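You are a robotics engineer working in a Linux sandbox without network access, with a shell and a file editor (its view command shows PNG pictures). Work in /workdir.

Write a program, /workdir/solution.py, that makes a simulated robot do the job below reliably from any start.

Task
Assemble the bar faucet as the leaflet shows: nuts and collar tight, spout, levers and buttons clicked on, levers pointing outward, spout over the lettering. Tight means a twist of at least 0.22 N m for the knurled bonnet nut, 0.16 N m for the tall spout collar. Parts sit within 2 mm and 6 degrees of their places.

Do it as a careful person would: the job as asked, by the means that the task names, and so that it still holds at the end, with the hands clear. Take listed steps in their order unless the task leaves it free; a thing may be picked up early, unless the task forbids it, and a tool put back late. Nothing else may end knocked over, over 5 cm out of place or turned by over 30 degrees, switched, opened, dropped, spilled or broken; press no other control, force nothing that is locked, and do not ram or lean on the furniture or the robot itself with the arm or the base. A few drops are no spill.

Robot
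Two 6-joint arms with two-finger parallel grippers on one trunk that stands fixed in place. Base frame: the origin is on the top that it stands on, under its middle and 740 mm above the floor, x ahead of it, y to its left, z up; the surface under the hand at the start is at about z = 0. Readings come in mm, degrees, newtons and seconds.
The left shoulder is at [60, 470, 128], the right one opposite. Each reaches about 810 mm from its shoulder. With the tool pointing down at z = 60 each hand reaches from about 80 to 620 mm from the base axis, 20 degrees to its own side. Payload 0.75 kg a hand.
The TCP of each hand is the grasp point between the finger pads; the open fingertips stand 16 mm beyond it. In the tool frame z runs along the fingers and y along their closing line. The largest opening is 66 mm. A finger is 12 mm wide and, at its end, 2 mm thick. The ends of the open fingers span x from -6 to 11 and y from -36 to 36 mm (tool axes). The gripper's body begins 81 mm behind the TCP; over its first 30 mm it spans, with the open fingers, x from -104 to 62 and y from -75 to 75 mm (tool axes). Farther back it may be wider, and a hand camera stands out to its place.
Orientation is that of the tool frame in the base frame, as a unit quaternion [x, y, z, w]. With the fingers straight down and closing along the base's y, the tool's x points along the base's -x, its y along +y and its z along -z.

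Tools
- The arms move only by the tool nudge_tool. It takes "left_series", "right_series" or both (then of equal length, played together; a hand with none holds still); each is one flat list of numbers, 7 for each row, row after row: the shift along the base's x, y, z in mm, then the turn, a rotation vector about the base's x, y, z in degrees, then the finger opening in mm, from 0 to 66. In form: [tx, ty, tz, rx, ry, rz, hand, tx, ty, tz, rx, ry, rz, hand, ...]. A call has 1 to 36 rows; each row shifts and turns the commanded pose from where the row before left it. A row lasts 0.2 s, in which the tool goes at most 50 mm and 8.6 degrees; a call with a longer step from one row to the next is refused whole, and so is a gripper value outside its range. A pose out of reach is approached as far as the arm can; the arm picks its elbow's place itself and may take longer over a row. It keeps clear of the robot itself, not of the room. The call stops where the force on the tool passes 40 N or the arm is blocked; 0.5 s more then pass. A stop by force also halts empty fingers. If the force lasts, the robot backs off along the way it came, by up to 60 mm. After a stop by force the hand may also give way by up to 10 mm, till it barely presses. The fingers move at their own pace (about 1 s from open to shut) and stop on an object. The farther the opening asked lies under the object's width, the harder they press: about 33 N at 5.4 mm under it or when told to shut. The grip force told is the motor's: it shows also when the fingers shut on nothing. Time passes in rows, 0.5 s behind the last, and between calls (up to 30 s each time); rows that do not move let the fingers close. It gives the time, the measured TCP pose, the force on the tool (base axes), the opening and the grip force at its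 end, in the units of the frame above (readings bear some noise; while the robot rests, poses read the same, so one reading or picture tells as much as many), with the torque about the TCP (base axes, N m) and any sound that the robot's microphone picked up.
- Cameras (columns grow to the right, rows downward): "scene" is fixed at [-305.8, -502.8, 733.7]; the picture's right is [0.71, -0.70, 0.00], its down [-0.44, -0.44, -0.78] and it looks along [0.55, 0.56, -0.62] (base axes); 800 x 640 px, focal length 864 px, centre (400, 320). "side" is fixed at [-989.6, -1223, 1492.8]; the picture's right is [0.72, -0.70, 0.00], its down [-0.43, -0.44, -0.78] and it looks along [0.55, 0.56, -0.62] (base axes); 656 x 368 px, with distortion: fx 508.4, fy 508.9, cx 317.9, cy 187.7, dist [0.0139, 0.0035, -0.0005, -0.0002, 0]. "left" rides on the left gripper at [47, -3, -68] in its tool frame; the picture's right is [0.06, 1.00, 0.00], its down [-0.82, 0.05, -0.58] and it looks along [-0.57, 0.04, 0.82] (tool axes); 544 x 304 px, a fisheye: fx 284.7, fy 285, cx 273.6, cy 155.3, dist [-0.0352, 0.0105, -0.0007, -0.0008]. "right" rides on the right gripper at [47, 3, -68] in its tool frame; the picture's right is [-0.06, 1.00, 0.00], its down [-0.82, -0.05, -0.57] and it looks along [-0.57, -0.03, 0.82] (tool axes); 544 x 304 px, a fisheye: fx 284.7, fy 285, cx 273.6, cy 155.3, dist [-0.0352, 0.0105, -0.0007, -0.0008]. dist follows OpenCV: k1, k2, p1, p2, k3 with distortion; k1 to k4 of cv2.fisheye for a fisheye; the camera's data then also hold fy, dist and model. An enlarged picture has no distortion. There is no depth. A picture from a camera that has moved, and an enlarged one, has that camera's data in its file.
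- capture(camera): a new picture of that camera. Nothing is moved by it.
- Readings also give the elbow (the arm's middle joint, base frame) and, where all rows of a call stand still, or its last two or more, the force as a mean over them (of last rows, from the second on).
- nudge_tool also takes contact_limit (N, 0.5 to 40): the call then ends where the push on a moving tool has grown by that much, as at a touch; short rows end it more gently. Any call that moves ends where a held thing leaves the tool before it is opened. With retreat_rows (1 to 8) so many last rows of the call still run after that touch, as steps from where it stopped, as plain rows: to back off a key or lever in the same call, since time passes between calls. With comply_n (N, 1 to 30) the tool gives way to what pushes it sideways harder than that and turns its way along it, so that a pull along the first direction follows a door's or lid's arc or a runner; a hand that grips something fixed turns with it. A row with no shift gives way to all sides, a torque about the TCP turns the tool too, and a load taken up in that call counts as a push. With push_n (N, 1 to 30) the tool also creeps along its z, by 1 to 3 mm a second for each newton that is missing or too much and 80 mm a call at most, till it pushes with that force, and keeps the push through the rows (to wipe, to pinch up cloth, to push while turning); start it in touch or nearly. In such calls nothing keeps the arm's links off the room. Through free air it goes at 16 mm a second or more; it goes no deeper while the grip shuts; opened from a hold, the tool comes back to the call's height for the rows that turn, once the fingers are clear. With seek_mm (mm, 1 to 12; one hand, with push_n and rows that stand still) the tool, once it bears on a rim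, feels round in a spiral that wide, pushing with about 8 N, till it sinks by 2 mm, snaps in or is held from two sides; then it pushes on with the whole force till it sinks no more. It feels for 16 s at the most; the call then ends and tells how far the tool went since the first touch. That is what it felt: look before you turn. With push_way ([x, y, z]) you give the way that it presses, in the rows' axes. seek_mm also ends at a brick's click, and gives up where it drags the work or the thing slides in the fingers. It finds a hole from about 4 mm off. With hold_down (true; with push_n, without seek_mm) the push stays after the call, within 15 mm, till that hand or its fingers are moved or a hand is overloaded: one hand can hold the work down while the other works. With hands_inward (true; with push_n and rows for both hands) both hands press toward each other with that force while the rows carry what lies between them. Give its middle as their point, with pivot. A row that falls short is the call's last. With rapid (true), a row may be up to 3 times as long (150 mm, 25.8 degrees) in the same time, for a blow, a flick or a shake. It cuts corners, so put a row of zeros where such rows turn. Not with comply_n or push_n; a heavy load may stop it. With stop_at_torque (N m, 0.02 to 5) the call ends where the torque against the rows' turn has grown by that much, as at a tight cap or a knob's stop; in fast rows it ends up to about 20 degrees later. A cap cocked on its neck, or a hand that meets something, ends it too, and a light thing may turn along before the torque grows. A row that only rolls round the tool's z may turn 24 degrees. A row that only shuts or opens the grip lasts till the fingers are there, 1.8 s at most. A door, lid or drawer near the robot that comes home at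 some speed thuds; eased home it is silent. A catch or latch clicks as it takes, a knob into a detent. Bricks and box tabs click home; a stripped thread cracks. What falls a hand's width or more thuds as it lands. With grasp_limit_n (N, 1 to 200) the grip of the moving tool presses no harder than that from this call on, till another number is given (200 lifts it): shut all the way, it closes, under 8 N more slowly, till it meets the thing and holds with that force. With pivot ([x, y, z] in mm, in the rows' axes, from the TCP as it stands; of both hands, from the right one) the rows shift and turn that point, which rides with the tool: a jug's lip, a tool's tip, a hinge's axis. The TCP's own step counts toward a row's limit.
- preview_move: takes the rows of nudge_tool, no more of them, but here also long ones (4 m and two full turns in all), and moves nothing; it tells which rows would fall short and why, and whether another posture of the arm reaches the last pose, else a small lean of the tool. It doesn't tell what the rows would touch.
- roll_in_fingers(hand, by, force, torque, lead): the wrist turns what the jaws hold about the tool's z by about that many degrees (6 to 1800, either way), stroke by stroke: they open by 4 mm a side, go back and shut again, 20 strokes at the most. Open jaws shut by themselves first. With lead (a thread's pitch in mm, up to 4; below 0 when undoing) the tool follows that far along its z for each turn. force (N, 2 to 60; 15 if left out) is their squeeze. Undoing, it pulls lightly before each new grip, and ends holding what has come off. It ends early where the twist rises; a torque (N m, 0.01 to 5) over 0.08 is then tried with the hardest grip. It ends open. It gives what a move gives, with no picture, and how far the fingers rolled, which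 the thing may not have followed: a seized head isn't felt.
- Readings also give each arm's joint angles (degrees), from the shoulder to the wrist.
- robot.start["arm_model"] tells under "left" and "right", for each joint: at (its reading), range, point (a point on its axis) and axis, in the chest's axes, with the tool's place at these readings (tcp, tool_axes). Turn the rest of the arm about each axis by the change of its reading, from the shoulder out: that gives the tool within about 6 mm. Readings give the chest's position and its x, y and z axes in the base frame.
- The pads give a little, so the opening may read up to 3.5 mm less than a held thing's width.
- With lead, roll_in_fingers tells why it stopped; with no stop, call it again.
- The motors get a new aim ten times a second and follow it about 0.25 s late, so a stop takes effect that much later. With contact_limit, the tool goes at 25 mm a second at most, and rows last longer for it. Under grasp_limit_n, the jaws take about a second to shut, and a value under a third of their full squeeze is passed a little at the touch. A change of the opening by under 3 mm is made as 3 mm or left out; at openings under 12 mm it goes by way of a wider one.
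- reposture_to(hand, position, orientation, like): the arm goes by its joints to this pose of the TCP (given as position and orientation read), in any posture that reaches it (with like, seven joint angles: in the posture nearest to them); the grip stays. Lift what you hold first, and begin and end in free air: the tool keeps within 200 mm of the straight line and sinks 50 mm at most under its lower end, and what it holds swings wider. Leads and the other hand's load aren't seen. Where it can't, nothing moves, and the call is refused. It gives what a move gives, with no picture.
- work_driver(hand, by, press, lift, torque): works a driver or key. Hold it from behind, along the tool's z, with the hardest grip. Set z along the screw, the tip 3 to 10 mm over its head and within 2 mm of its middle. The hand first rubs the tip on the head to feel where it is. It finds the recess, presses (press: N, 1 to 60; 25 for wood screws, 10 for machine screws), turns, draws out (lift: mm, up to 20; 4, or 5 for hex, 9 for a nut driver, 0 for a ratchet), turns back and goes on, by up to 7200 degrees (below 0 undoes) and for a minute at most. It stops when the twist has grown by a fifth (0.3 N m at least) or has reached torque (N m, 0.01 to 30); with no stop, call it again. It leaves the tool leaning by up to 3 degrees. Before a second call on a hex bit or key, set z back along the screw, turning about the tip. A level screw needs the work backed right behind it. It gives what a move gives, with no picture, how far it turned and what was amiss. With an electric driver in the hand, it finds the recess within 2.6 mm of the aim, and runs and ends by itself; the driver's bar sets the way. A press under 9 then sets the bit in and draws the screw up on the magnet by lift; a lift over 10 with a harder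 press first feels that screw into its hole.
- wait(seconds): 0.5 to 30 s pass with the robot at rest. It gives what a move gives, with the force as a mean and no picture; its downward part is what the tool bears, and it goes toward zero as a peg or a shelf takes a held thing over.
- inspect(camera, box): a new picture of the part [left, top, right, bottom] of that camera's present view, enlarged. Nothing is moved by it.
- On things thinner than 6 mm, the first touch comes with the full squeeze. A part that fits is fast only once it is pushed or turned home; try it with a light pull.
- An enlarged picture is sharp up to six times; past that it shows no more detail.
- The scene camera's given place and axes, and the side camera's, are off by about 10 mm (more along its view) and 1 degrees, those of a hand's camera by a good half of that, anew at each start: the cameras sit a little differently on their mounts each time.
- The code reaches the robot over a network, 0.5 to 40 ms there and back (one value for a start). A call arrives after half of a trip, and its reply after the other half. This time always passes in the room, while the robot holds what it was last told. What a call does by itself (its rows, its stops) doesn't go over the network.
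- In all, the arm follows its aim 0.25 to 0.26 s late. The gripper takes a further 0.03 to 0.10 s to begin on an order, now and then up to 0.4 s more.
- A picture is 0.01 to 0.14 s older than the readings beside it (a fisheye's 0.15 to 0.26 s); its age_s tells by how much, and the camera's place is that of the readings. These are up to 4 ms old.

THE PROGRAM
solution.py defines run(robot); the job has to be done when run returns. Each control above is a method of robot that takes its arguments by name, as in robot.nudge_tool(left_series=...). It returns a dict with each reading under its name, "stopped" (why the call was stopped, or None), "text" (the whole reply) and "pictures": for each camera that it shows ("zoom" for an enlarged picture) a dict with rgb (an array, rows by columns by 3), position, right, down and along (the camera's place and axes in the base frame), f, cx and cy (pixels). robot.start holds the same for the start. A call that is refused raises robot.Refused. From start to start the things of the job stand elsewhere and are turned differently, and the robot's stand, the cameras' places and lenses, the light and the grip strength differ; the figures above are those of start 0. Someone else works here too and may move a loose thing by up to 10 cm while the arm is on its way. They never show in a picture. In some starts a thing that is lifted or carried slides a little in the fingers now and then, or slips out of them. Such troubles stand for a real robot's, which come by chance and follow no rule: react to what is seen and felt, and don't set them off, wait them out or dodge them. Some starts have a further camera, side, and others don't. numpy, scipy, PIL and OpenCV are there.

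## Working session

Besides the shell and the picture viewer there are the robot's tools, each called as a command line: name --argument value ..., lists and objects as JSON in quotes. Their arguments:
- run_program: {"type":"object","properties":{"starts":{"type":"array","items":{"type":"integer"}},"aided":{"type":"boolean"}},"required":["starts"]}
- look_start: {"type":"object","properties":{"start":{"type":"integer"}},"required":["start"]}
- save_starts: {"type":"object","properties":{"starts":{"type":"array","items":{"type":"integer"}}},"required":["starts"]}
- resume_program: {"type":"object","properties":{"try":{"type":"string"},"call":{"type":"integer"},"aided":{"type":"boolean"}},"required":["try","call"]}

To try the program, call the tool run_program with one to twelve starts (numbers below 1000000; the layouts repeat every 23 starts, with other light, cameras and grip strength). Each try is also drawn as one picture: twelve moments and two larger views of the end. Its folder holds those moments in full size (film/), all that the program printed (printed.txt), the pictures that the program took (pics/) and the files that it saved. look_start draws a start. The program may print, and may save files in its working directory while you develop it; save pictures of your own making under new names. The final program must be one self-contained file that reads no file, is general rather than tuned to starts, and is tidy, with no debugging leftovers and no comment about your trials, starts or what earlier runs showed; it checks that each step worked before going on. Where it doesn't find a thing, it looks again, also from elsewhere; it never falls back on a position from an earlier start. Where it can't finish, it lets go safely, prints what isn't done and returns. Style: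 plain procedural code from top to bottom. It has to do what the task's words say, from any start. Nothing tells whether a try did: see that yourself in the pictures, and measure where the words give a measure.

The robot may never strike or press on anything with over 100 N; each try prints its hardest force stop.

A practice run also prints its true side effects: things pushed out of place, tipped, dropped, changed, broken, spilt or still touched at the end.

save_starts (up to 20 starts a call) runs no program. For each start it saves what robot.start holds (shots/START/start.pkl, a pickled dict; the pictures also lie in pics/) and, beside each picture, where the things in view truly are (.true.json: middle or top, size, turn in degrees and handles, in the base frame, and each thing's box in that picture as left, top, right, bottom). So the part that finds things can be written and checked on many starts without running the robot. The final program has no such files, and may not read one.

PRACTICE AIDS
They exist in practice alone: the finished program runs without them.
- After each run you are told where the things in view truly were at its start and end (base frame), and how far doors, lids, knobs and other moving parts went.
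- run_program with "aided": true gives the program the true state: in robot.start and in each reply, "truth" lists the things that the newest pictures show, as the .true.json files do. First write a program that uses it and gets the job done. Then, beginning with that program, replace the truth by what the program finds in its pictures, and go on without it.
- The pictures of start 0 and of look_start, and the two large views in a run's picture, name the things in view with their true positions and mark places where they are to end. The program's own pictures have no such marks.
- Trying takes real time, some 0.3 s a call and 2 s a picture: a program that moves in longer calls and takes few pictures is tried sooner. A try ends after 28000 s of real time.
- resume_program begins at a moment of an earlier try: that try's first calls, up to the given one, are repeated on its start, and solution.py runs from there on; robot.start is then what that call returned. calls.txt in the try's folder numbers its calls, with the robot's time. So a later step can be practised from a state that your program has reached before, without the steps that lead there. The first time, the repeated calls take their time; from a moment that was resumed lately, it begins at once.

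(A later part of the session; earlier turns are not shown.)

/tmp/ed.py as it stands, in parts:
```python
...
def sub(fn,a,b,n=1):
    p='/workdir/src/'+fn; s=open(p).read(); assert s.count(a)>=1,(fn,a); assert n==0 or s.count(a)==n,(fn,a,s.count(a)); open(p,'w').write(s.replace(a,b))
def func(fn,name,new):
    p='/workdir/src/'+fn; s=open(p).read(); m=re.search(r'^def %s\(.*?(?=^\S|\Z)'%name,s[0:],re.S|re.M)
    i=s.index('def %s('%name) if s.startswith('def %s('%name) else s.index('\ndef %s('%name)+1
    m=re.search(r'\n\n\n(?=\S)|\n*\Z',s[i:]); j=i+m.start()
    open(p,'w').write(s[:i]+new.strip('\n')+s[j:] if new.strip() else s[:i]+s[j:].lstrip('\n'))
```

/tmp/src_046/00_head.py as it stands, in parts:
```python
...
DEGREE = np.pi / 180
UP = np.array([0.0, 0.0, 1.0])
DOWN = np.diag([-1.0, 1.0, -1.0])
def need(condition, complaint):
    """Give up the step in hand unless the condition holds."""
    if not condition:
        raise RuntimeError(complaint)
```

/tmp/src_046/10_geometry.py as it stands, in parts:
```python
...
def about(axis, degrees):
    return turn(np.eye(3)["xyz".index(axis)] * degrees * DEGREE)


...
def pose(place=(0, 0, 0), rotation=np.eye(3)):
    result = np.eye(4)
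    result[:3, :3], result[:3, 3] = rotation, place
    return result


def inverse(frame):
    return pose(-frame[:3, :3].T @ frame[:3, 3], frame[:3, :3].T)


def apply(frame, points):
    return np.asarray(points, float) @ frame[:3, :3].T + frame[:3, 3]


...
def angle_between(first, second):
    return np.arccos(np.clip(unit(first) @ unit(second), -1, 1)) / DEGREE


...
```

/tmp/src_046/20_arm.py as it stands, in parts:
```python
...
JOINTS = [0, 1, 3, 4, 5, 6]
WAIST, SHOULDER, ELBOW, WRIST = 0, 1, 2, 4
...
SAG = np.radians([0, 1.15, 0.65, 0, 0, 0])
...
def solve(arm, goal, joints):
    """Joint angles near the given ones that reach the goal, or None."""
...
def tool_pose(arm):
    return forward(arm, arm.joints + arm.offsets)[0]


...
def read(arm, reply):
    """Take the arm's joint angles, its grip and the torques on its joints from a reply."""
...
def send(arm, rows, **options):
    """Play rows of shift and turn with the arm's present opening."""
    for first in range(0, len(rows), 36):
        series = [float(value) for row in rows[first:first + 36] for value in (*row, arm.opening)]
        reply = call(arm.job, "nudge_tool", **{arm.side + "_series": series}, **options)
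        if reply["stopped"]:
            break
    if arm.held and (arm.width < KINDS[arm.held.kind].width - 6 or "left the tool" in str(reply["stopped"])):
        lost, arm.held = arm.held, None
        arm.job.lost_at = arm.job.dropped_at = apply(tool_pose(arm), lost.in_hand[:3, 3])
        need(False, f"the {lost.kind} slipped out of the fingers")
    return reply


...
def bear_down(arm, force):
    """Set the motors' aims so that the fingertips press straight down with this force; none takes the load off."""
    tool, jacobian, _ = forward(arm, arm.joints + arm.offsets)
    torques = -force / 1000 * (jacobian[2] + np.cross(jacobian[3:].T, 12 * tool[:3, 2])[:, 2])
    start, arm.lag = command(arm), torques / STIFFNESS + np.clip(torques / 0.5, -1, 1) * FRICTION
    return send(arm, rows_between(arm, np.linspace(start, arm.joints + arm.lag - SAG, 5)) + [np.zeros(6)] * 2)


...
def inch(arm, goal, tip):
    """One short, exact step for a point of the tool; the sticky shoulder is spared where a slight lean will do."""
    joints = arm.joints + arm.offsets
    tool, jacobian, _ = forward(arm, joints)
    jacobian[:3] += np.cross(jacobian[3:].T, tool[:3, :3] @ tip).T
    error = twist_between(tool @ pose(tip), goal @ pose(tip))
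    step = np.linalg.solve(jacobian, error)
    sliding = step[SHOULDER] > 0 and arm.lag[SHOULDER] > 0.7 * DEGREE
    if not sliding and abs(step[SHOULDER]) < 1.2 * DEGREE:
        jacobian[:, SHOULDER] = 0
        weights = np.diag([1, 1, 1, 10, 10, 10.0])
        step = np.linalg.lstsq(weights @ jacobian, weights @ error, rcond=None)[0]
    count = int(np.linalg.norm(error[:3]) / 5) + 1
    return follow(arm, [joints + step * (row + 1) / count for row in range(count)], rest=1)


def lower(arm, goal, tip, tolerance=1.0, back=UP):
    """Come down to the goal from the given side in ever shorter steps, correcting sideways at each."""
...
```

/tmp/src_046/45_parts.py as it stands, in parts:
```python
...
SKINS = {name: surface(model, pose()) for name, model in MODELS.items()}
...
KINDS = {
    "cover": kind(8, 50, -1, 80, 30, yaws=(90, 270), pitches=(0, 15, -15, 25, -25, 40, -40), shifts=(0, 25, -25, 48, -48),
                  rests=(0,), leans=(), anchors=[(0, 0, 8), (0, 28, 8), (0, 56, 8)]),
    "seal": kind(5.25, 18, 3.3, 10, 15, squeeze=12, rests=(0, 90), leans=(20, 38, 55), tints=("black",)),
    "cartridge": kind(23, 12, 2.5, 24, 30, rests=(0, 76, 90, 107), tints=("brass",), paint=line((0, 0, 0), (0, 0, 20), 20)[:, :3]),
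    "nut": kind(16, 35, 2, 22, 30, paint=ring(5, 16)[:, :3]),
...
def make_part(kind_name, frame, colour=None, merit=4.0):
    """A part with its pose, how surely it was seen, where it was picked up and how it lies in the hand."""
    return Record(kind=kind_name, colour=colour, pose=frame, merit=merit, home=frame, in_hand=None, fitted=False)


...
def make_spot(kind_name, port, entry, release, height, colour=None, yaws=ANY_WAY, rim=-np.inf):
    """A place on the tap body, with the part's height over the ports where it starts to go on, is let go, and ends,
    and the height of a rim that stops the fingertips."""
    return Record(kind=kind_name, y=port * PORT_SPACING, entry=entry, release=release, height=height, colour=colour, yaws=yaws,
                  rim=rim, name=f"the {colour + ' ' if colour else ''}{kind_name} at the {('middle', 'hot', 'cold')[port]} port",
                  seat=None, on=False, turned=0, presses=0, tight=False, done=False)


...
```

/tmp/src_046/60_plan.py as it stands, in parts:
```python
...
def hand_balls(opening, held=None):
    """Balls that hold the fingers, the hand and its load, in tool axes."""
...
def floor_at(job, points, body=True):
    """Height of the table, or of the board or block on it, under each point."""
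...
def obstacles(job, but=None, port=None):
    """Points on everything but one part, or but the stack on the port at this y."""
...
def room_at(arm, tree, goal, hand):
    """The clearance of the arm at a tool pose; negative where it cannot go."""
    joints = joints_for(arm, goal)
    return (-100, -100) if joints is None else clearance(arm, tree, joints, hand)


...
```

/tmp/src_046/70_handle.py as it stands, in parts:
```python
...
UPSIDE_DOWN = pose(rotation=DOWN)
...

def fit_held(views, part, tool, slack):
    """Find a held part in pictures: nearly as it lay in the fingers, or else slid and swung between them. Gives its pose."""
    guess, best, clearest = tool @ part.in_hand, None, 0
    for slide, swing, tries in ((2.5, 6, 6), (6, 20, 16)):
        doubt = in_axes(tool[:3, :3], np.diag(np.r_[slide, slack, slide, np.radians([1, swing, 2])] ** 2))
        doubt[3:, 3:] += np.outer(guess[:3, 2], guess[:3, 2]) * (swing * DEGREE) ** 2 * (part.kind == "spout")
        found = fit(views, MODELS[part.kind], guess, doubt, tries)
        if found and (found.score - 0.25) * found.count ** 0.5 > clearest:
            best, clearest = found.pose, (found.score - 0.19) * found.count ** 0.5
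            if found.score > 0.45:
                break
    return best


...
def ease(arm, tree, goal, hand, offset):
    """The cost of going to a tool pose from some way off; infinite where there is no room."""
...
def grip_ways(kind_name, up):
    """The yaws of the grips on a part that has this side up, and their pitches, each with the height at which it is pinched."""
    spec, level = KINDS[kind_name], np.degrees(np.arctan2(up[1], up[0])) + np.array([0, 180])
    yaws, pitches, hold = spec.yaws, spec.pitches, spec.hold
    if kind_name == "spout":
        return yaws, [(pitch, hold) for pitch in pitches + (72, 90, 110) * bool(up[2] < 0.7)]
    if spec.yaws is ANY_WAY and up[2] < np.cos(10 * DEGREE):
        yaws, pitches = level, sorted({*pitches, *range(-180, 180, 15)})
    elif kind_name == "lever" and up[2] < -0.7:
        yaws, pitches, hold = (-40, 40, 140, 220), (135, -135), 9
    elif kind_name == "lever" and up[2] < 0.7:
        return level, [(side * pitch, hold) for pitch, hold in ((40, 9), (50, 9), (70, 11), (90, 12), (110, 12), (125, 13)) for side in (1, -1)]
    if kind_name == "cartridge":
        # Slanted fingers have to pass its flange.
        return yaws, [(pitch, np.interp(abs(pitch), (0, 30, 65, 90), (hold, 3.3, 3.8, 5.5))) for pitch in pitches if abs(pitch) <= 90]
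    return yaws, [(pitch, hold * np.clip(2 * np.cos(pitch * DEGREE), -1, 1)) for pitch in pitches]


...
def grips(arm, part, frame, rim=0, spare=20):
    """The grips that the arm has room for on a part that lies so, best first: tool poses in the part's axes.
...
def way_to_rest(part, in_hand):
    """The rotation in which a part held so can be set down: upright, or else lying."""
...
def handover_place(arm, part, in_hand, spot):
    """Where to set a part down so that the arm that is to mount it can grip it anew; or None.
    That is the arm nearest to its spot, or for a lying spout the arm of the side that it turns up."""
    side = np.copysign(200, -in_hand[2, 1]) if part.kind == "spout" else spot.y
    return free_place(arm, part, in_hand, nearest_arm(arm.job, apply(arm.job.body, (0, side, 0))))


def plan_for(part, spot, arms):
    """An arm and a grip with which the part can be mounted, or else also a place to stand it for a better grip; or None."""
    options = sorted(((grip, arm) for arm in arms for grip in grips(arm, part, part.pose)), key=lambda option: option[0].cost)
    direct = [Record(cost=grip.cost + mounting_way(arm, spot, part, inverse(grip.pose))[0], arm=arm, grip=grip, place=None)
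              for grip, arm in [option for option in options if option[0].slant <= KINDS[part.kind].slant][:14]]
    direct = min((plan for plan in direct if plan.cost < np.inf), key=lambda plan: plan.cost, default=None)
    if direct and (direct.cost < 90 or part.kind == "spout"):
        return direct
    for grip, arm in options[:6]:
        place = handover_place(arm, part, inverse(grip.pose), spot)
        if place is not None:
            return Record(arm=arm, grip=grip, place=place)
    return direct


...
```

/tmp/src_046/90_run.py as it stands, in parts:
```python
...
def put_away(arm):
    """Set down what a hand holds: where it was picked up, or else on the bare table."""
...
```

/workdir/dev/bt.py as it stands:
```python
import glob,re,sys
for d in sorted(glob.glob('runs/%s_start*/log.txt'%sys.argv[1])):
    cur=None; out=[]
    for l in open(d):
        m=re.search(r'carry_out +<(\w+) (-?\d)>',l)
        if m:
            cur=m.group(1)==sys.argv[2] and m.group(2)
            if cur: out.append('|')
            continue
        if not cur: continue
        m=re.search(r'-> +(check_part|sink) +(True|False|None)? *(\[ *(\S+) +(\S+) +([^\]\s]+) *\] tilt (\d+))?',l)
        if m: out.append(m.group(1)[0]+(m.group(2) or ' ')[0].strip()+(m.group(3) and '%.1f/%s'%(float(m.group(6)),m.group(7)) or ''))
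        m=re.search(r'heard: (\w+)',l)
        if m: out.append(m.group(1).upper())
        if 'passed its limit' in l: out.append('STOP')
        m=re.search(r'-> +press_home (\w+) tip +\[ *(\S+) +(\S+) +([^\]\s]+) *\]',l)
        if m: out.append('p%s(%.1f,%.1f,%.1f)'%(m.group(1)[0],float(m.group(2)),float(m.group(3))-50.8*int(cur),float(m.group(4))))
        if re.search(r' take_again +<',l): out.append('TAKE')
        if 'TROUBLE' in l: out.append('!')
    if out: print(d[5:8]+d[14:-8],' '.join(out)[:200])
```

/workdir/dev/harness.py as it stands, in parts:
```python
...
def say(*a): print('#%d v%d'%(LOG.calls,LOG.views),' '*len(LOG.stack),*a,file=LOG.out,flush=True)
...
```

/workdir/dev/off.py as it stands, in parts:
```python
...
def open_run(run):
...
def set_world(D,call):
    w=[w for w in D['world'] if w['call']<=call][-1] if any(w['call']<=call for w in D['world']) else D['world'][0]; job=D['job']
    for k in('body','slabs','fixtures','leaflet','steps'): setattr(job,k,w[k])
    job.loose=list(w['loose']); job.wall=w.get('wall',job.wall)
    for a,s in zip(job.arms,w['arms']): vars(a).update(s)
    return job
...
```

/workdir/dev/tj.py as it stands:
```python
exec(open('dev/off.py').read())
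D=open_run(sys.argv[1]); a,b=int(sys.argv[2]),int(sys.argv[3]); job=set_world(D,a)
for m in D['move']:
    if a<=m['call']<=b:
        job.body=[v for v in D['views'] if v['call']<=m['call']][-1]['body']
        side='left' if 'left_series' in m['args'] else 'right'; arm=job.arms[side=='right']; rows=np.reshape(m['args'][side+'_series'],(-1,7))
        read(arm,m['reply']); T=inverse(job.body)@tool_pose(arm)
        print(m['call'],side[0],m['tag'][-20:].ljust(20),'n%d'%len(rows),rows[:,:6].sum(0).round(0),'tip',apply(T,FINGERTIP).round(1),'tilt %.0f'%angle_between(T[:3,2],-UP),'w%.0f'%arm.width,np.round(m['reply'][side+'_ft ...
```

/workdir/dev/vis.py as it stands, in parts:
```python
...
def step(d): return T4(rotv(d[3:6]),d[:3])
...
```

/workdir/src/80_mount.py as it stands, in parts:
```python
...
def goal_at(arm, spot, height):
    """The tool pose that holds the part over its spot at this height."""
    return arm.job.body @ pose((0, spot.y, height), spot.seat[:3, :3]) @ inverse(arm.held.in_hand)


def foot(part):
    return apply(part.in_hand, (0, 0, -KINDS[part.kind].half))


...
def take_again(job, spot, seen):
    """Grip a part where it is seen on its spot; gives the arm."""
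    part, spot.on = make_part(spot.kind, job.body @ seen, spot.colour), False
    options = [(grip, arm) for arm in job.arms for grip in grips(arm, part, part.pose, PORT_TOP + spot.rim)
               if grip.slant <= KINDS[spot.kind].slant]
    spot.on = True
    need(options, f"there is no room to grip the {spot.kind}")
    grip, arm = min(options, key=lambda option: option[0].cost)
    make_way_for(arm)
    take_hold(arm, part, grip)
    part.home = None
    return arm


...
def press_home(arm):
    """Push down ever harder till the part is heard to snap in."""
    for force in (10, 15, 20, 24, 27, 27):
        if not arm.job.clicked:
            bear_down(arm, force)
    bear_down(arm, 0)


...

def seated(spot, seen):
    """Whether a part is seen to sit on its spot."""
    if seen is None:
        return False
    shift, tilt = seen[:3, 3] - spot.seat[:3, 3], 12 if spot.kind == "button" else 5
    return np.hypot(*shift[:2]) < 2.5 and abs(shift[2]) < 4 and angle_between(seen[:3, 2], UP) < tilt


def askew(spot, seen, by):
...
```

```bash
cd /workdir && cat > /tmp/a3.py <<E
exec(open('dev/off.py').read())
D=open_run('046_start323'); w=[w for w in D['world'] if w['call']==1015 and w['tag'].endswith('plan_for')][0]
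job=set_world(D,w['call']); spot=[s for s in job.steps if not s.done][0]
part=[p for p in job.loose if p.kind=='button' and p.colour==spot.colour][0]; arm=job.arms[1]
g=grips(arm,part,part.pose)[0]; ih=inverse(g.pose); print(ih); rest=way_to_rest(part,ih); tree=obstacles(job,but=part); hand=hand_balls(28)
for middle in ((200,-200,8),(300,-260,8)):
  for yaw in range(0,360,30):
    place=pose(middle,about('z',yaw)@rest); goal=place@inverse(ih)
    print(middle,yaw,'%.0f'%ease(arm,tree,goal,hand,UP*30),np.round(room_at(arm,tree,goal,hand),1),[(round(t.cost),t.slant) for t in grips(arm,part,place)[:2]])
print(part.pose[:3,3], ih[:3,3])
E
python /tmp/a3.py
```

```text
[[ 0.71  0.    0.71  5.89]
 [ 0.    1.    0.    0.  ]
 [-0.71  0.    0.71 14.59]
 [ 0.    0.    0.    1.  ]]
(200, -200, 8) 0 inf [ 24.5 -12.5] [(46, 45), (88, 60)]
(200, -200, 8) 30 inf [-17.   -7.6] [(47, 45), (88, 60)]
(200, -200, 8) 60 inf [-19.7 -37.9] []
(200, -200, 8) 90 inf [16.4 -7.6] []
(200, -200, 8) 120 inf [45.9 -4. ] [(142, 135)]
(200, -200, 8) 150 inf [45.9 -2.5] [(131, 135)]
(200, -200, 8) 180 inf [50.  -2.5] [(85, 60), (90, 60)]
(200, -200, 8) 210 inf [23.6 -2.5] [(118, 120), (132, 135)]
(200, -200, 8) 240 inf [-100 -100] []
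(200, -200, 8) 270 inf [23.6 -7.6] []
(200, -200, 8) 300 inf [ 13.3 -12.5] [(57, 45)]
(200, -200, 8) 330 inf [-19.1 -12.5] [(46, 45)]
(300, -260, 8) 0 inf [ 1.3 -7.6] []
(300, -260, 8) 30 inf [ 11.7 -12.5] []
(300, -260, 8) 60 inf [-17.2  -7.6] []
(300, -260, 8) 90 inf [-22.7 -37.9] []
(300, -260, 8) 120 inf [25.2 -7.6] []
(300, -260, 8) 150 inf [47.3 -7.6] []
(300, -260, 8) 180 inf [50.  -7.6] []
(300, -260, 8) 210 inf [21.5 -7.6] []
(300, -260, 8) 240 inf [23.6 -7.6] []
(300, -260, 8) 270 inf [ 9.2 -7.6] []
(300, -260, 8) 300 inf [-7.7 -7.6] []
(300, -260, 8) 330 inf [-27.5 -23.4] []
[200.32   1.45   4.7 ] [ 5.89  0.   14.59]
```

```bash
cd /workdir && cat > /tmp/a4.py <<'E'
exec(open('dev/off.py').read())
from multiprocessing import Pool
D=open_run('046_start323')
def one(a):
    kind,tilt,place,yaw=a
    w=[w for w in D['world'] if w['tag'].endswith('carry_out') and w['tag'].startswith(kind[:4])][0]
    job=set_world(D,w['call']); job.loose=list(w['loose']); job.steps=w['steps']; spot=[s for s in job.steps if not s.done][0]
    R=about('z',yaw)@about('x' if kind=='lever' else 'y',tilt); h=-(SKINS[kind]@R[2]).min()
    part=make_part(kind,pose((*place,h+floor_at(job,np.array([[*place,0.]]))[0]),R)); 
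    old=[p for p in job.loose if p.kind==kind][0]; job.loose=[p for p in job.loose if p is not old]+[part]; out=[]
    for _ in range(4):
        plan=plan_for(part,spot,job.arms)
        if not plan: out.append('X'); break
        out.append('%s%d'%(plan.arm.side[0],plan.grip.slant))
        if plan.place is None: out.append('ok'); break
        part.pose=plan.place
    return '>'.join(out)
print(os.cpu_count())
cases=[(k,t) for k,ts in (('seal',(90,)),('button',(90,180)),('nut',(90,180)),('cartridge',(90,)),('lever',(90,180)),('collar',(180,))) for t in ts]
args=[(k,t,p,y) for k,t in cases for p in ((190,0),(200,150)) for y in (0,90,180,270)]
with Pool(8) as P: res=P.map(one,args,1)
for i,c in enumerate(cases): print(c,res[8*i:8*i+8])
E
time python /tmp/a4.py
```

```text
2
('seal', 90) ['l105>r60>l60>l60', 'l75>l60>l60>l60', 'l60>l60>l60>l60', 'r90>l60>l60>l60', 'l75>r60>l60>l60', 'X', 'l60>l60>l60>l60', 'X']
('button', 90) ['r75>r60>r60>r60', 'l60>l60>l60>l60', 'l60>l60>l60>l60', 'r60>r60>r60>r60', 'l75>l60>l60>l60', 'l135>r60>r60>r60', 'l60>r60>r60>r60', 'X']
('button', 180) ['X', 'X', 'X', 'X', 'X', 'X', 'X', 'X']
('nut', 90) ['r90>l45>l0>ok', 'l45>l0>ok', 'l60>l45>l0>ok', 'r75>r45>l0>ok', 'l45>l0>ok', 'l45>l0>ok', 'l45>l0>ok', 'l45>l0>ok']
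('nut', 180) ['X', 'l150>l45>l0>ok', 'X', 'l150>l45>l0>ok', 'l135>l45>l0>ok', 'l150>l45>l0>ok', 'l135>l45>l0>ok', 'l150>l45>l0>ok']
('cartridge', 90) ['r90>l45>l0>ok', 'l45>l0>ok', 'l60>l45>l0>ok', 'r90>l45>l0>ok', 'l45>l0>ok', 'l90>l45>l0>ok', 'l45>l0>ok', 'l45>l0>ok']
('lever', 90) ['r40>l0>ok', 'r70>r40>l0>ok', 'l40>l0>ok', 'l70>r40>l0>ok', 'l50>l0>ok', 'l70>r40>l0>ok', 'l70>r40>l0>ok', 'l50>l0>ok']
('lever', 180) ['r135>l50>l0>ok', 'r135>l50>l0>ok', 'r135>l40>l0>ok', 'r135>l40>l0>ok', 'l135>l40>l0>ok', 'r135>l50>l0>ok', 'l135>l40>l0>ok', 'r135>l40>l0>ok']
('collar', 180) ['X', 'X', 'X', 'X', 'l135>r35>ok', 'l135>r35>ok', 'l135>r35>ok', 'l135>r35>ok']
real	1m39.744s
user	3m17.214s
sys	0m0.175s
```

```bash
cd /workdir && cat > /tmp/e2.py <<'E'
exec(open('dev/ed.py').read())
sub('70_handle.py','''sorted({*pitches, *range(-180, 180, 15)})''','''sorted({*pitches, *range(-180, 180, 15), 40, -40, 130, -130})''')
sub('70_handle.py','''        if found and (found.score - 0.25) * found.count ** 0.5 > clearest:
''','''        if found and (found.score - 0.25) * found.count ** 0.5 > clearest and pinched(part, inverse(tool) @ found.pose):
''')
sub('70_handle.py','''def fit_held(views''','''def pinched(part, in_hand):
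    """Whether a part that lies so in the hand touches both pads."""
    pads = [(3.5, side * KINDS[part.kind].width / 2, 10) for side in (-1, 1)]
    return cKDTree(apply(in_hand, SKINS[part.kind])).query(pads)[0].max() < 8


def fit_held(views''')
sub('20_arm.py','''    step = np.linalg.solve(jacobian, error)
''','''    step = np.linalg.solve(jacobian, error)
    need(abs(step[[WAIST, SHOULDER, ELBOW]]).max() < 15 * DEGREE, f"the {arm.side} arm cannot reach there")
''')
sub('20_arm.py','''        if reply["stopped"]:
            break
    if arm.held''','''        if reply["stopped"]:
            break
    if "force on the tool" in str(reply["stopped"]):
        # The motors now aim at where the arm is.
        arm.lag = SAG.copy()
    if arm.held''')
sub('80_mount.py','''    for force in (10, 15, 20, 24, 27, 27):
        if not arm.job.clicked:
            bear_down(arm, force)
''','''    for force in (10, 15, 20, 24, 27, 27):
        if arm.job.clicked or bear_down(arm, force)["stopped"]:
            break
''')
E
python /tmp/e2.py; sed -i "s/^cases=.*/cases=[('seal',90),('button',90),('button',180)]/; s/Pool(8)/Pool(2)/" /tmp/a4.py; time python /tmp/a4.py
cat > /tmp/a5.py <<'E'
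exec(open('dev/off.py').read())
import collections
S=collections.defaultdict(list); sp=[]
for d in sorted(glob.glob('runs/04[046]_start*')):
    D=open_run(d[5:]); job=set_world(D,10**6); last={}
    for m in D['move']:
        t=m['tag'].split('/')[-1].split(':')[-1]
        for a in job.arms:
            j=np.array(m['reply'][a.side+'_joint angles'])[JOINTS]
            if a.side+'_series' in m['args'] and a.side in last:
                rows=np.reshape(m['args'][a.side+'_series'],(-1,7))
                if t in('sink','take_hold','bring_over','stand_over','set_down','turn_straight','stroke','screw_down') and np.abs(rows[:,:3]).max()<30 and len(rows)>1 and not rows[-1,:6].any() and rows[-2,:6].any():
                    S[t].append((round(float(abs(j-last[a.side])[:3].max()),1),d[5:],m['call']))
            last[a.side]=j
    for f in D['fits']:
        if f['found'] and f['tag'].endswith('watch_spout') and f.get('name')=='spout':
            call=D['views'][f['views'][-1]]['call']; side='left' if D['views'][f['views'][-1]]['side']=='right' else 'right'; arm=job.arms[side=='right']
            read(arm,[m for m in D['move'] if m['call']<=call][-1]['reply']); ih=inverse(tool_pose(arm))@f['found'].pose
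            sp.append((round(float(cKDTree(apply(ih,SKINS['spout'])).query([(3.5,7,10),(3.5,-7,10)])[0].max()),1),round(float(f['found'].score),2)))
for k,v in S.items(): v.sort(); print(k,len(v),v[-4:])
print(len(sp),sorted(sp)[-10:])
E
python /tmp/a5.py
```

```text
2
('seal', 90) ['l105>r40>l0>ok', 'l40>l0>ok', 'l60>l40>l0>ok', 'r90>l40>l0>ok', 'l75>r40>l0>ok', 'X', 'l40>l0>ok', 'X']
('button', 90) ['r75>l40>l0>ok', 'l40>l0>ok', 'l60>r40>l0>ok', 'r40>l0>ok', 'l75>r40>l0>ok', 'l130>l40>l0>ok', 'l40>l0>ok', 'l40>l0>ok']
('button', 180) ['X', 'X', 'X', 'X', 'l130>l40>l0>ok', 'X', 'l130>l40>l0>ok', 'X']
take_hold 2620 [(5.0, '040_start45', 585), (5.0, '040_start48', 274), (5.9, '046_start326', 304), (21.3, '044_start243', 387)]
bring_over 1761 [(19.5, '046_start327', 832), (21.8, '046_start327', 830), (26.8, '046_start327', 836), (39.6, '046_start327', 828)]
sink 1426 [(2.9, '046_start327', 424), (3.0, '044_start248', 409), (4.0, '044_start245', 408), (4.2, '040_start32', 398)]
set_down 597 [(2.7, '046_start320', 893), (3.3, '046_start320', 431), (5.4, '044_start234', 620), (7.7, '046_start320', 1605)]
stand_over 781 [(9.2, '040_start48', 777), (9.6, '044_start245', 822), (9.6, '046_start324', 866), (11.5, '046_start323', 675)]
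screw_down 579 [(3.5, '040_start33', 592), (3.5, '040_start33', 700), (3.7, '044_start248', 446), (3.8, '046_start322', 710)]
turn_straight 5 [(0.1, '046_start325', 1145), (0.1, '046_start326', 1209), (0.3, '046_start325', 1121), (0.7, '046_start326', 1234)]
114 [(3.3, 0.39), (3.3, 0.41), (3.3, 0.49), (3.4, 0.39), (3.4, 0.44), (3.5, 0.41), (3.5, 0.42), (3.5, 0.47), (3.6, 0.39), (3.7, 0.39)]
real	0m35.078s
user	1m8.819s
sys	0m0.079s
```

```bash
cd /workdir && python dev/tj.py 044_start243 380 396; python dev/tj.py 046_start323 672 680; python dev/tj.py 046_start327 824 832;  cat > /tmp/a3.py <<E
exec(open('dev/off.py').read())
D=open_run('046_start323'); w=[w for w in D['world'] if w['call']==1015 and w['tag'].endswith('plan_for')][0]
job=set_world(D,w['call']); spot=[s for s in job.steps if not s.done][0]
part=[p for p in job.loose if p.kind=='button' and p.colour==spot.colour][0]; arm=job.arms[1]
for arm in job.arms:
  G=grips(arm,part,part.pose); print([(round(g.cost),g.slant) for g in G],[handover_place(arm,part,inverse(g.pose),spot) is not None for g in G[:6]])
part.pose=pose((200,-150,5),DOWN)
for arm in job.arms:
  G=grips(arm,part,part.pose); print([(round(g.cost),g.slant) for g in G],[handover_place(arm,part,inverse(g.pose),spot) is not None for g in G[:6]])
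E
python /tmp/a3.py
```

```text
380 l art-1:fetch/set_down n2 [0. 0. 0. 0. 0. 0.] tip [-176.9  -11.7  -64.4] tilt 0 w24 [ 0. -3.  1.] el 77  
381 l art-1:fetch/set_down n9 [ 0. -1. 76. -2. -0.  0.] tip [-177.6   -8.8  -12.2] tilt 1 w24 [ 1.  3. -9.] el 73  
382 l cart-1:fetch/examine n17 [113. 285. 177.  -1.  -1.  30.] tip [-60. 265. 180.] tilt 1 w24 [-2.  0. -9.] el 97  
383 r cart-1:fetch/examine n16 [-138.  256. -164.   -0.    2.    1.] tip [-202.4   -9.8   16.4] tilt 0 w66 [ -2. -15.  -1.] el 83  
387 r rt-1:fetch/take_hold n36 [ 28.  -9. -48.  72.  21. 132.] tip [-179.1  -11.4  -25.4] tilt 45 w32 [2. 5. 4.] el 98  
388 r rt-1:fetch/take_hold n2 [0. 0. 0. 0. 0. 0.] tip [-179.1  -11.6  -25.6] tilt 45 w32 [2. 4. 4.] el 98  
390 r rt-1:fetch/take_hold n4 [ -3.   2. -13.  -0.  -0.   0.] tip [-180.9   -9.8  -36.7] tilt 45 w32 [ 1. -1.  4.] el 98  
391 r rt-1:fetch/take_hold n3 [ 3. -0. -7. -0. -0. -0.] tip [-179.3  -10.8  -45.3] tilt 45 w32 [-2. -5.  5.] el 98  
393 r rt-1:fetch/take_hold n4 [ -3.   2. -11.   0.  -0.   0.] tip [-179.7   -8.3  -54.5] tilt 45 w32 [ 1. -2.  5.] el 98  
394 r rt-1:fetch/take_hold n3 [ 2. -2. -5. -0. -0. -0.] tip [-178.2   -7.9  -59.6] tilt 44 w32 [2. 4. 4.] el 99  
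395 r rt-1:fetch/take_hold n2 [-2. -2. -2. -0.  1.  0.] tip [-179.2  -10.   -61.9] tilt 45 w32 [2. 3. 5.] el 99  
396 r rt-1:fetch/take_hold n2 [0. 0. 0. 0. 0. 0.] tip [-179.2  -10.3  -62.1] tilt 45 w11 [-1.  1.  5.] el 99  
672 l crew_down/stand_over n23 [-66. 263.  91.  48.  33.  79.] tip [-62.7 261.7 178.4] tilt 1 w47 [ 7. -6.  3.] el 97  
673 r crew_down/stand_over n19 [  69.  275. -122.   -5.    1.   76.] tip [-0.4  0.6 57.6] tilt 0 w48 [-12. -25.  -8.] el 39  
675 r crew_down/stand_over n7 [  0. -10.  -9.   2.  -1.   0.] tip [-2.9 -7.2 30.3] tilt 0 w48 [13. 27.  3.] el 51  
676 r crew_down/stand_over n4 [  2.   3. -10.   1.  -0.   0.] tip [-1.4 -3.8 23.1] tilt 1 w48 [12. 24.  4.] el 52  
677 r crew_down/stand_over n3 [ 0. -0. -5.  0. -0. -1.] tip [-1.1 -4.5 18.3] tilt 1 w48 [11. 21.  3.] el 53  
678 r crew_down/stand_over n2 [ 0.  1. -3.  0.  0.  0.] tip [-1.3 -4.4 11.8] tilt 1 w48 [13. 24.  2.] el 55  
679 r carry_out/screw_down n9 [  0.   0.   0. -10.  -7. 147.] tip [ 1.8  0.3 13. ] tilt 1 w48 [ 5. 10. -1.] el 55  
825 l ring_over/bring_over n10 [  0.  -8. -27.  22.  15.  -4.] tip [-0.4 52.3 73.5] tilt 4 w14 [-11.  17.  -6.] el 64  
828 l ring_over/bring_over n4 [-2. 10. -4. 19. 11. -3.] tip [-7.7 65.3 70.1] tilt 18 w14 [-13.  21.  -6.] el 24  
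829 l ring_over/bring_over n7 [ -4.  14. -16.   0.  -1.  -0.] tip [-11.1  80.2  36.4] tilt 20 w14 [ 16. -30.   5.] el 43  
830 l ring_over/bring_over n10 [ 12. -29. -19.  -1.   0.   1.] tip [ 2.6 58.3 41.4] tilt 18 w14 [-11.  22.   5.] el 21 pop 
831 l ring_over/bring_over n5 [-7.  3.  8. -2. -1. -1.] tip [-1.5 55.1 41.2] tilt 15 w14 [ 7. -9.  7.] el 34 snap 
832 l ring_over/bring_over n4 [ 7. -3. -2.  2.  2.  1.] tip [ 1.  50.3 44.5] tilt 17 w14 [-5.  8.  3.] el 15 pop 
[(131, 135), (133, 150), (134, 150), (136, 165), (136, 130), (137, 165), (138, 165), (140, 180), (148, 150), (186, 180)] [False, False, False, False, True, False]
[(132, 135), (133, 150), (135, 165), (135, 150), (137, 130), (138, 165), (138, 165), (142, 180), (150, 150), (183, 180)] [False, False, False, False, True, False]
[] []
[(130, 130), (131, 135), (133, 150), (134, 150), (134, 150), (137, 165), (137, 165), (138, 150), (138, 165), (139, 180), (141, 180), (144, 165), (146, 135)] [True, False, False, False, False, False]
```

```bash
cd /workdir && cat > /tmp/e3.py <<'E'
exec(open('dev/ed.py').read())
sub('70_handle.py','for grip, arm in options[:6]:','for grip, arm in options[:12]:')
sub('45_parts.py','turned=0, presses=0, tight=False','turned=0, presses=0, retaken=0, tight=False')
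sub('80_mount.py','''    part, spot.on = make_part(spot.kind, job.body @ seen, spot.colour), False
''','''    part, spot.on, spot.retaken = make_part(spot.kind, job.body @ seen, spot.colour), False, spot.retaken + 1
''')
func('80_mount.py','seated','''
def seated(spot, seen):
    """Whether a part is seen to sit on its spot; a cocked button that the fingers cannot set straight is left to the press."""
    if seen is None:
        return False
    shift, tilt = seen[:3, 3] - spot.seat[:3, 3], 5 if spot.kind != "button" else 12 if spot.retaken < 2 else 45
    return np.hypot(*shift[:2]) < 2.5 and abs(shift[2]) < 4 and angle_between(seen[:3, 2], UP) < tilt
''')
E
python /tmp/e3.py; cat > dev/xflip.py <<'E'

# ======== practice only: turn the last seal and one button over; cock the other button
MAX_TROUBLES=20
_k=int(os.getcwd().rsplit('start',1)[1]); _r=np.random.default_rng(_k); _s=1 if _k%2 else -1
WRONG={('button',-_s)}
FLIP={('button',_s),('seal',-1)}
_sink=sink
def sink(arm,spot,*a):
    key=(spot.kind,round(spot.y/50))
    if key not in WRONG: return _sink(arm,spot,*a)
    WRONG.discard(key); job=arm.job; off=(inverse(np.eye(4))@tool_pose(arm))[:3,0]*_r.choice([-1,1])*_r.uniform(1.9,2.5); say('INJECT aim',key,off)
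    job.body=pose(off)@job.body; lower(arm,goal_at(arm,spot,spot.entry+2),foot(arm.held),0.8)
    r=_sink(arm,spot,*a); job.body=pose(-off)@job.body
    return True
_examine=examine
def examine(arm,part):
    found=_examine(arm,part)
    if part.kind=='seal' and part.pose[2,2]<-0.9 and found.pose[2,2]>0.9: found.pose=found.pose@UPSIDE_DOWN
    return found
_fetch=fetch
def fetch(job,spot):
    arm=_fetch(job,spot); key=(spot.kind,round(spot.y/50))
    if key in FLIP:
        FLIP.discard(key); say('INJECT flip'); part=arm.held; part.home=None; put_away(arm); part.pose=part.pose@UPSIDE_DOWN
        arm=_fetch(job,spot)
    return arm
E
./mk dev/xflip.py
```

```text
(no output)
```

run_program --starts '[330,331,332,333]'

```text
start 330: the program ran to its end; ended at 1612 s after 1072 calls; force stops 0; side effects: none; picture: runs/047_start330/film.png
truly, at the start (base frame, mm): brass tap body middle [274.0, -36.0, 36.0], turned -86.0 degrees; chrome deck cover middle [372.0, 298.0, 18.0], turned 92.0 degrees; seat seal middle [158.0, 138.0, 5.0], turned -68.0 degrees; seat seal middle [131.0, 259.0, 5.0], turned -31.0 degrees; seat seal middle [100.0, 150.0, 5.0], turned 52.0 degrees; valve cartridge middle [303.0, 252.0, 33.0], turned -90.0 degrees; valve cartridge middle [177.0, 259.0, 23.0], turned -66.0 degrees; knurled bonnet nut middle [188.0, -262.0, 26.0], turned -70.0 degrees; knurled bonnet nut middle [421.0, -123.0, 16.0], turned 134.0 degrees; tall spout collar middle [103.0, -292.0, 18.0], turned 135.0 degrees; red banded lever middle [265.0, -242.0, 24.0], turned -90.0 degrees; blue banded lever middle [271.0, -457.0, 14.0], turned -22.0 degrees; index button middle [385.0, -205.0, 16.0], turned -90.0 degrees; index button middle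 [385.0, -265.0, 16.0], turned -90.0 degrees; gooseneck spout middle [330.0, -350.0, 100.0], turned -90.0 degrees; valve parts board middle [313.0, 207.0, 5.0], turned -90.0 degrees
truly, at the end (base frame, mm): brass tap body middle [272.0, -39.0, 36.0], turned -86.0 degrees; chrome deck cover middle [272.0, -39.0, 44.0], turned 94.0 degrees; seat seal middle [268.0, 12.0, 51.0], turned -59.0 degrees; seat seal middle [276.0, -90.0, 51.0], turned 50.0 degrees; seat seal middle [272.0, -39.0, 51.0], turned 43.0 degrees; valve cartridge middle [268.0, 12.0, 80.0], turned -116.0 degrees; valve cartridge middle [275.0, -90.0, 80.0], turned -50.0 degrees; knurled bonnet nut middle [276.0, -90.0, 70.0], turned -82.0 degrees; knurled bonnet nut middle [268.0, 11.0, 70.0], turned 129.0 degrees; tall spout collar middle [272.0, -39.0, 76.0], turned -70.0 degrees; red banded lever middle [267.0, 36.0, 101.0], turned -86.0 degrees; blue banded lever middle [277.0, -115.0, 101.0], turned -86.0 degrees; index button middle [268.0, 11.0, 116.0], turned -18.0 degrees; index button middle [276.0, -90.0, 116.0], turned -57.0 degrees; gooseneck spout middle [231.0, -42.0, 146.0], turned -86.0 degrees; spout parts board middle [291.0, -280.0, 27.0], turned -90.0 degrees
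#289 seal-1: there is no room to grip the seal
#779 leve-1: the right arm has no clear way there
#963 butt-1: there is no room to grip the button
The faucet is assembled.
calls 1072 pics 382 real 1647 cpu 264

start 331: the program ran to its end; ended at 2408 s after 1560 calls; force stops 1, the hardest at 40 N; side effects: none; picture: runs/047_start331/film.png
truly, at the start (base frame, mm): brass tap body middle [325.0, 10.0, 36.0], turned -90.0 degrees; chrome deck cover middle [446.0, 91.0, 14.0], turned -94.0 degrees; seat seal middle [504.0, 261.0, 5.0], turned 116.0 degrees; seat seal middle [89.0, 92.0, 5.0], turned -6.0 degrees; seat seal middle [230.0, 83.0, 5.0], turned -150.0 degrees; valve cartridge middle [325.0, 305.0, 33.0], turned -90.0 degrees; valve cartridge middle [169.0, 274.0, 23.0], turned -89.0 degrees; knurled bonnet nut middle [383.0, -373.0, 16.0], turned -146.0 degrees; knurled bonnet nut middle [492.0, -275.0, 16.0], turned 120.0 degrees; tall spout collar middle [290.0, -391.0, 18.0], turned -117.0 degrees; red banded lever middle [310.0, -202.0, 24.0], turned -90.0 degrees; blue banded lever middle [451.0, -47.0, 14.0], turned -36.0 degrees; index button middle [430.0, -165.0, 16.0], turned -90.0 degrees; index button middle [430.0, -225.0, 16.0], turned -90.0 degrees; gooseneck spout middle [375.0, -310.0, 100.0], turned -90.0 degrees; spout parts board middle [335.0, -240.0, 27.0], turned -90.0 degrees
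truly, at the end (base frame, mm): brass tap body middle [321.0, 12.0, 36.0], turned -89.0 degrees; chrome deck cover middle [320.0, 13.0, 44.0], turned -89.0 degrees; seat seal middle [321.0, 12.0, 51.0], turned -19.0 degrees; seat seal middle [320.0, 62.0, 51.0], turned 152.0 degrees; valve cartridge middle [320.0, 63.0, 80.0], turned -118.0 degrees; valve cartridge middle [322.0, -38.0, 80.0], turned -132.0 degrees; knurled bonnet nut middle [322.0, -39.0, 70.0], turned -27.0 degrees; knurled bonnet nut middle [320.0, 63.0, 70.0], turned -175.0 degrees; tall spout collar middle [321.0, 12.0, 76.0], turned -144.0 degrees; red banded lever middle [319.0, 88.0, 101.0], turned -88.0 degrees; blue banded lever middle [323.0, -63.0, 101.0], turned -88.0 degrees; index button middle [320.0, 63.0, 116.0], turned 165.0 degrees; index button middle [322.0, -39.0, 116.0], turned -56.0 degrees; gooseneck spout middle [279.0, 12.0, 146.0], turned -90.0 degrees; valve parts board middle [335.0, 260.0, 5.0], turned -90.0 degrees; spout parts board middle [335.0, -240.0, 27.0], turned -90.0 degrees
#183 cove0: there is no room to mount the cover as it is held
#221 cove0: the cover slipped out of the fingers
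#248 cove0: there is no room to mount the cover as it is held
#428 seal-1: the seal is no longer there
#880 coll0: the collar slipped out of the fingers
#1162 butt1: the button is no longer there
#1282 butt1: the fingers missed the button
#1312 butt1: the button does not click that way up
#1478 butt-1: the fingers missed the button
The faucet is assembled.
calls 1560 pics 551 real 2320 cpu 389

start 332: the program ran to its end; ended at 2312 s after 1579 calls; force stops 4, the hardest at 40 N; side effects: none; picture: runs/047_start332/film.png
truly, at the start (base frame, mm): brass tap body middle [301.0, 6.0, 36.0], turned -83.0 degrees; chrome deck cover middle [429.0, 264.0, 18.0], turned 113.0 degrees; seat seal middle [453.0, 64.0, 5.0], turned -79.0 degrees; seat seal middle [292.0, 279.0, 15.0], turned -106.0 degrees; seat seal middle [364.0, 175.0, 15.0], turned 39.0 degrees; valve cartridge middle [322.0, 324.0, 33.0], turned -83.0 degrees; valve cartridge middle [413.0, -94.0, 23.0], turned -168.0 degrees; knurled bonnet nut middle [244.0, -400.0, 16.0], turned 153.0 degrees; knurled bonnet nut middle [175.0, -133.0, 16.0], turned 117.0 degrees; tall spout collar middle [166.0, -237.0, 18.0], turned -164.0 degrees; red banded lever middle [310.0, -202.0, 24.0], turned -90.0 degrees; blue banded lever middle [370.0, -208.0, 24.0], turned -90.0 degrees; index button middle [430.0, -165.0, 16.0], turned -90.0 degrees; index button middle [430.0, -225.0, 16.0], turned -90.0 degrees; gooseneck spout middle [375.0, -310.0, 100.0], turned -90.0 degrees; spout parts board middle [335.0, -240.0, 27.0], turned -90.0 degrees
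truly, at the end (base frame, mm): brass tap body middle [299.0, 8.0, 36.0], turned -83.0 degrees; chrome deck cover middle [298.0, 8.0, 44.0], turned 97.0 degrees; seat seal middle [305.0, -42.0, 51.0], turned -39.0 degrees; valve cartridge middle [293.0, 58.0, 80.0], turned -107.0 degrees; valve cartridge middle [305.0, -42.0, 80.0], turned -147.0 degrees; knurled bonnet nut middle [305.0, -43.0, 70.0], turned -154.0 degrees; knurled bonnet nut middle [293.0, 58.0, 70.0], turned 113.0 degrees; tall spout collar middle [299.0, 8.0, 76.0], turned -19.0 degrees; red banded lever middle [290.0, 83.0, 101.0], turned -84.0 degrees; blue banded lever middle [307.0, -67.0, 101.0], turned -85.0 degrees; index button middle [293.0, 58.0, 116.0], turned -57.0 degrees; index button middle [305.0, -43.0, 116.0], turned -9.0 degrees; gooseneck spout middle [258.0, 4.0, 146.0], turned -85.0 degrees; valve parts board middle [337.0, 280.0, 5.0], turned -83.0 degrees; spout parts board middle [335.0, -240.0, 27.0], turned -90.0 degrees
#1117 butt-1: the button does not click that way up
#1149 butt-1: the button is no longer there
#1286 butt-1: no button is to be seen
#1296 butt-1: the button is not on its spot
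#1427 butt-1: the button does not click that way up
The faucet is assembled.
calls 1579 pics 577 real 2276 cpu 390

start 333: the program ran to its end; ended at 2402 s after 1598 calls; force stops 4, the hardest at 40 N; side effects: none; picture: runs/047_start333/film.png
truly, at the start (base frame, mm): brass tap body middle [325.0, 10.0, 36.0], turned -90.0 degrees; chrome deck cover middle [433.0, 236.0, 18.0], turned -65.0 degrees; seat seal middle [241.0, 422.0, 5.0], turned 108.0 degrees; seat seal middle [445.0, 351.0, 15.0], turned 60.0 degrees; seat seal middle [463.0, 23.0, 5.0], turned -101.0 degrees; valve cartridge middle [325.0, 305.0, 33.0], turned -90.0 degrees; valve cartridge middle [418.0, 122.0, 23.0], turned 110.0 degrees; knurled bonnet nut middle [420.0, -386.0, 16.0], turned -118.0 degrees; knurled bonnet nut middle [224.0, -281.0, 26.0], turned -176.0 degrees; tall spout collar middle [378.0, -236.0, 28.0], turned -19.0 degrees; red banded lever middle [310.0, -202.0, 24.0], turned -90.0 degrees; blue banded lever middle [272.0, -385.0, 11.0], turned -77.0 degrees; index button middle [430.0, -165.0, 16.0], turned -90.0 degrees; index button middle [430.0, -225.0, 16.0], turned -90.0 degrees; gooseneck spout middle [375.0, -310.0, 100.0], turned -90.0 degrees; spout parts board middle [335.0, -240.0, 27.0], turned -90.0 degrees
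truly, at the end (base frame, mm): brass tap body middle [320.0, 10.0, 36.0], turned -90.0 degrees; chrome deck cover middle [320.0, 10.0, 44.0], turned -91.0 degrees; seat seal middle [321.0, 61.0, 51.0], turned 14.0 degrees; seat seal middle [320.0, -41.0, 51.0], turned -153.0 degrees; valve cartridge middle [320.0, -40.0, 80.0], turned 35.0 degrees; knurled bonnet nut middle [320.0, -41.0, 70.0], turned -27.0 degrees; knurled bonnet nut middle [321.0, 61.0, 70.0], turned -145.0 degrees; tall spout collar middle [320.0, 10.0, 76.0], turned 67.0 degrees; red banded lever middle [321.0, 86.0, 101.0], turned -91.0 degrees; blue banded lever middle [320.0, -65.0, 101.0], turned -90.0 degrees; index button middle [321.0, 61.0, 116.0], turned -106.0 degrees; index button middle [320.0, -41.0, 116.0], turned -48.0 degrees; gooseneck spout middle [279.0, 10.0, 146.0], turned -89.0 degrees; valve parts board middle [335.0, 260.0, 5.0], turned -90.0 degrees; spout parts board middle [335.0, -240.0, 27.0], turned -90.0 degrees
#241 seal0: the seal is no longer there
#315 seal-1: there is no room to set down the seal
#322 seal-1: there is no room to set down the seal
#327 seal-1: there is no room to set down the seal
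#332 seal-1: there is no room to set down the seal
#1188 butt1: the button does not click that way up
#1197 butt1: there is no room to grip the button
#1285 butt1: the button does not click that way up
#1294 butt1: there is no room to grip the button
#1384 butt1: the button does not click that way up
The faucet is assembled.
calls 1598 pics 588 real 2374 cpu 424
```

```bash
cd /workdir; python dev/bt.py 047 button | cut -c1-260; ./lg 047_start331 160 275 | grep -v -E "fit |sight_body|free_hand" | cut -c1-150
```

```text
047330 | sF50.4/0 c45.3/29 c45.9/29 c45.8/29 TAKE sT44.9/1 c44.2/0 SNAP pT(1.4,-1.0,52.6) c43.2/0 | ! | sT44.5/0 c44.5/0 SNAP pT(-1.3,-3.0,50.4) c43.8/0
047331 | ! | sT45.8/0 c43.4/0 pF(-1.7,1.2,52.0) c43.2/0 STOP pF(-0.2,-0.5,50.4) c43.0/0 TAKE ! | c43.5/0 TAKE ! | sT45.0/0 c44.5/0 SNAP pT(0.2,1.4,50.0) c43.3/0 | sF47.8/0 cN c45.5/19 c45.6/18 TAKE ! | c45.1
047332 | sF48.6/0 c44.8/1 SNAP pT(-0.2,-0.8,50.4) c43.2/0 | sT45.1/0 c43.7/0 STOP pF(-1.2,-1.9,49.5) c43.6/0 STOP pF(-0.1,-0.7,49.9) c43.8/0 TAKE ! | ! | ! | cN cN ! | sT45.1/0 c43.6/0 STOP pF(-0.9,-0.1,50.2
047333 | sT46.3/1 c44.6/16 c45.6/17 c41.8/0 STOP pF(1.8,-2.1,54.3) c42.6/1 pF(-0.5,0.3,52.0) c42.6/1 TAKE ! | ! | sT44.4/1 c42.4/1 STOP pF(0.4,-0.4,51.8) c42.5/0 STOP pF(-0.5,0.1,51.9) c42.4/1 TAKE ! | ! | s
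#165 v110 -> survey 
 (red button [429.8 -158.6 14.3] tilt 0 yaw 0 m2.0)
 (blue button [430.7 -218.7 14.2] tilt 0 yaw 0 m2.5)
 ( cartridge [163.2 277.7 23.2] tilt 0 yaw 0 m3.0)
 ( cartridge [318. 310.4 32.7] tilt 0 yaw -0 m3.0)
 ( collar [292.6 -387.4 19.5] tilt 90 yaw 154 m2.6)
 ( cover [442.1 97.5 14.9] tilt 4 yaw 176 m6.4)
 (blue lever [428.8 -26.7 14.3] tilt 1 yaw -37 m3.8)
 (red lever [310.1 -222.2 24.5] tilt 0 yaw 90 m5.0)
 ( nut [493.1 -268.7 16.9] tilt 0 yaw -0 m4.1)
 ( nut [385.2 -368. 17.6] tilt 0 yaw 0 m3.9)
 ( seal [84.8 93.5 4.1] tilt 0 yaw -0 m2.9)
 ( seal [226. 86.8 4.3] tilt 0 yaw -0 m2.9)
 ( seal [497.6 267.7 4.2] tilt 0 yaw 0 m3.1)
 ( spout [420.6 -301.2 53.1] tilt 3 yaw 1 minf) cpu 54.7
#165 v110 carry_out <cover 0>
#165 v110 -> plan_for plan left cost 22 slant 0 place False
#165 v110 examine left ( cover [442.1 97.5 14.9] tilt 4 yaw 176 m6.4)
#167 v111 -> identify at [442.1 97.5] ( cover [441.2 97.3 14.1] tilt 5 yaw 176 m7.3)
#171 v114 -> examine ( cover [441.3 96.6 13.1] tilt 4 yaw 176 m7.3) cpu 2.3
#171 v114 -> plan_for plan left cost 23 slant 0 place False
#171 v114 take_hold left ( cover [441.3 96.6 13.1] tilt 4 yaw 176 m7.3) grip [0. 3.3 11. ] sl0 open 66
#181 v116 -> take_hold w 49.3 tq [0.3 -1.3 -0.6 0.1 0.4 -0. ]
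#183 v117 -> sight_held True [4.1 0.1 6.1] z [0.1 -0. -10. ]
#183 v117 recover <cover 0>
#184 v117 regain_body right
#188 v119 put_away left
#190 v120 -> sight_held True [4.1 0.1 6.1] z [0.1 -0. -10. ]
#190 v120 set_down left [440.7 97. 11.4] tilt 5 yaw 176
#192 v121 -> sight_held True [3.6 0.1 11.1] z [0.1 -0. -10. ]
#205 v121 carry_out <cover 0>
#205 v121 -> plan_for plan left cost 25 slant 0 place False
#205 v121 examine left ( cover [441.7 96.5 11.4] tilt 5 yaw 176 m7.3)
#207 v122 -> identify at [441.7 96.5] ( cover [441.4 97.7 14. ] tilt 4 yaw 176 m6.9)
#211 v125 -> examine ( cover [441.5 97.2 13.4] tilt 4 yaw 176 m6.9) cpu 2.1
#211 v125 -> plan_for plan left cost 25 slant 0 place False
#211 v125 take_hold left ( cover [441.5 97.2 13.4] tilt 4 yaw 176 m6.9) grip [-0. -3.3 11. ] sl0 open 66
#220 v127 -> take_hold w 49.3 tq [0.1 -2. 0. -0.1 0.1 0. ]
#221 v127 !! stopped in row 7 (left hand): the held thing left the tool
#221 v127 TROUBLE the cover slipped out of the fingers @ carry_out/fetch/fetch/lift/rise/follow/send
#221 v127 recover <cover 0>
#222 v127 regain_body left
#225 v129 carry_out <cover 0>
#228 v131 -> identify at [462. 152.] ( cover [450.5 96.7 14.4] tilt 4 yaw -7 m6.3)
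#229 v132 -> plan_for plan left cost 37 slant 25 place False
#229 v132 examine left ( cover [450.5 96.7 14.4] tilt 4 yaw -7 m6.3)
#231 v133 -> identify at [450.5 96.7] ( cover [451.2 96.6 13.6] tilt 5 yaw -6 m8.2)
#236 v137 -> examine ( cover [451.5 96.8 13.3] tilt 5 yaw -6 m8.2) cpu 3.0
#236 v137 -> plan_for plan left cost 37 slant 25 place False
#236 v137 take_hold left ( cover [451.5 96.8 13.3] tilt 5 yaw -6 m8.2) grip [0. 2.1 11.3] sl25 open 66
#246 v139 -> take_hold w 49.3 tq [-0.3 -2.5 -0.9 0. 0. 0. ]
#248 v140 -> sight_held True [2.2 0.1 10.3] z [-4.3 0. -9. ]
#248 v140 recover <cover 0>
#249 v140 regain_body right
#253 v142 put_away left
#255 v143 -> sight_held True [2.3 0.1 10.2] z [-4.3 0. -9. ]
#255 v143 set_down left [450.9 96.9 13.2] tilt 5 yaw -6
#257 v144 -> sight_held True [2.2 0.1 10.2] z [-4.3 0. -9. ]
#263 v144 carry_out <cover 0>
#263 v144 -> plan_for plan left cost 46 slant 25 place False
#263 v144 examine left ( cover [450.5 96.8 13.2] tilt 5 yaw -6 m8.2)
#265 v145 -> identify at [450.5 96.8] ( cover [450.3 98.3 14.8] tilt 7 yaw -6 m6.2)
#269 v148 -> examine ( cover [450.7 97.4 13. ] tilt 4 yaw -6 m6.2) cpu 2.3
#269 v148 -> plan_for plan left cost 45 slant 25 place False
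#269 v148 take_hold left ( cover [450.7 97.4 13. ] tilt 4 yaw -6 m6.2) grip [0. 8.1 8.5] sl25 open 66
```

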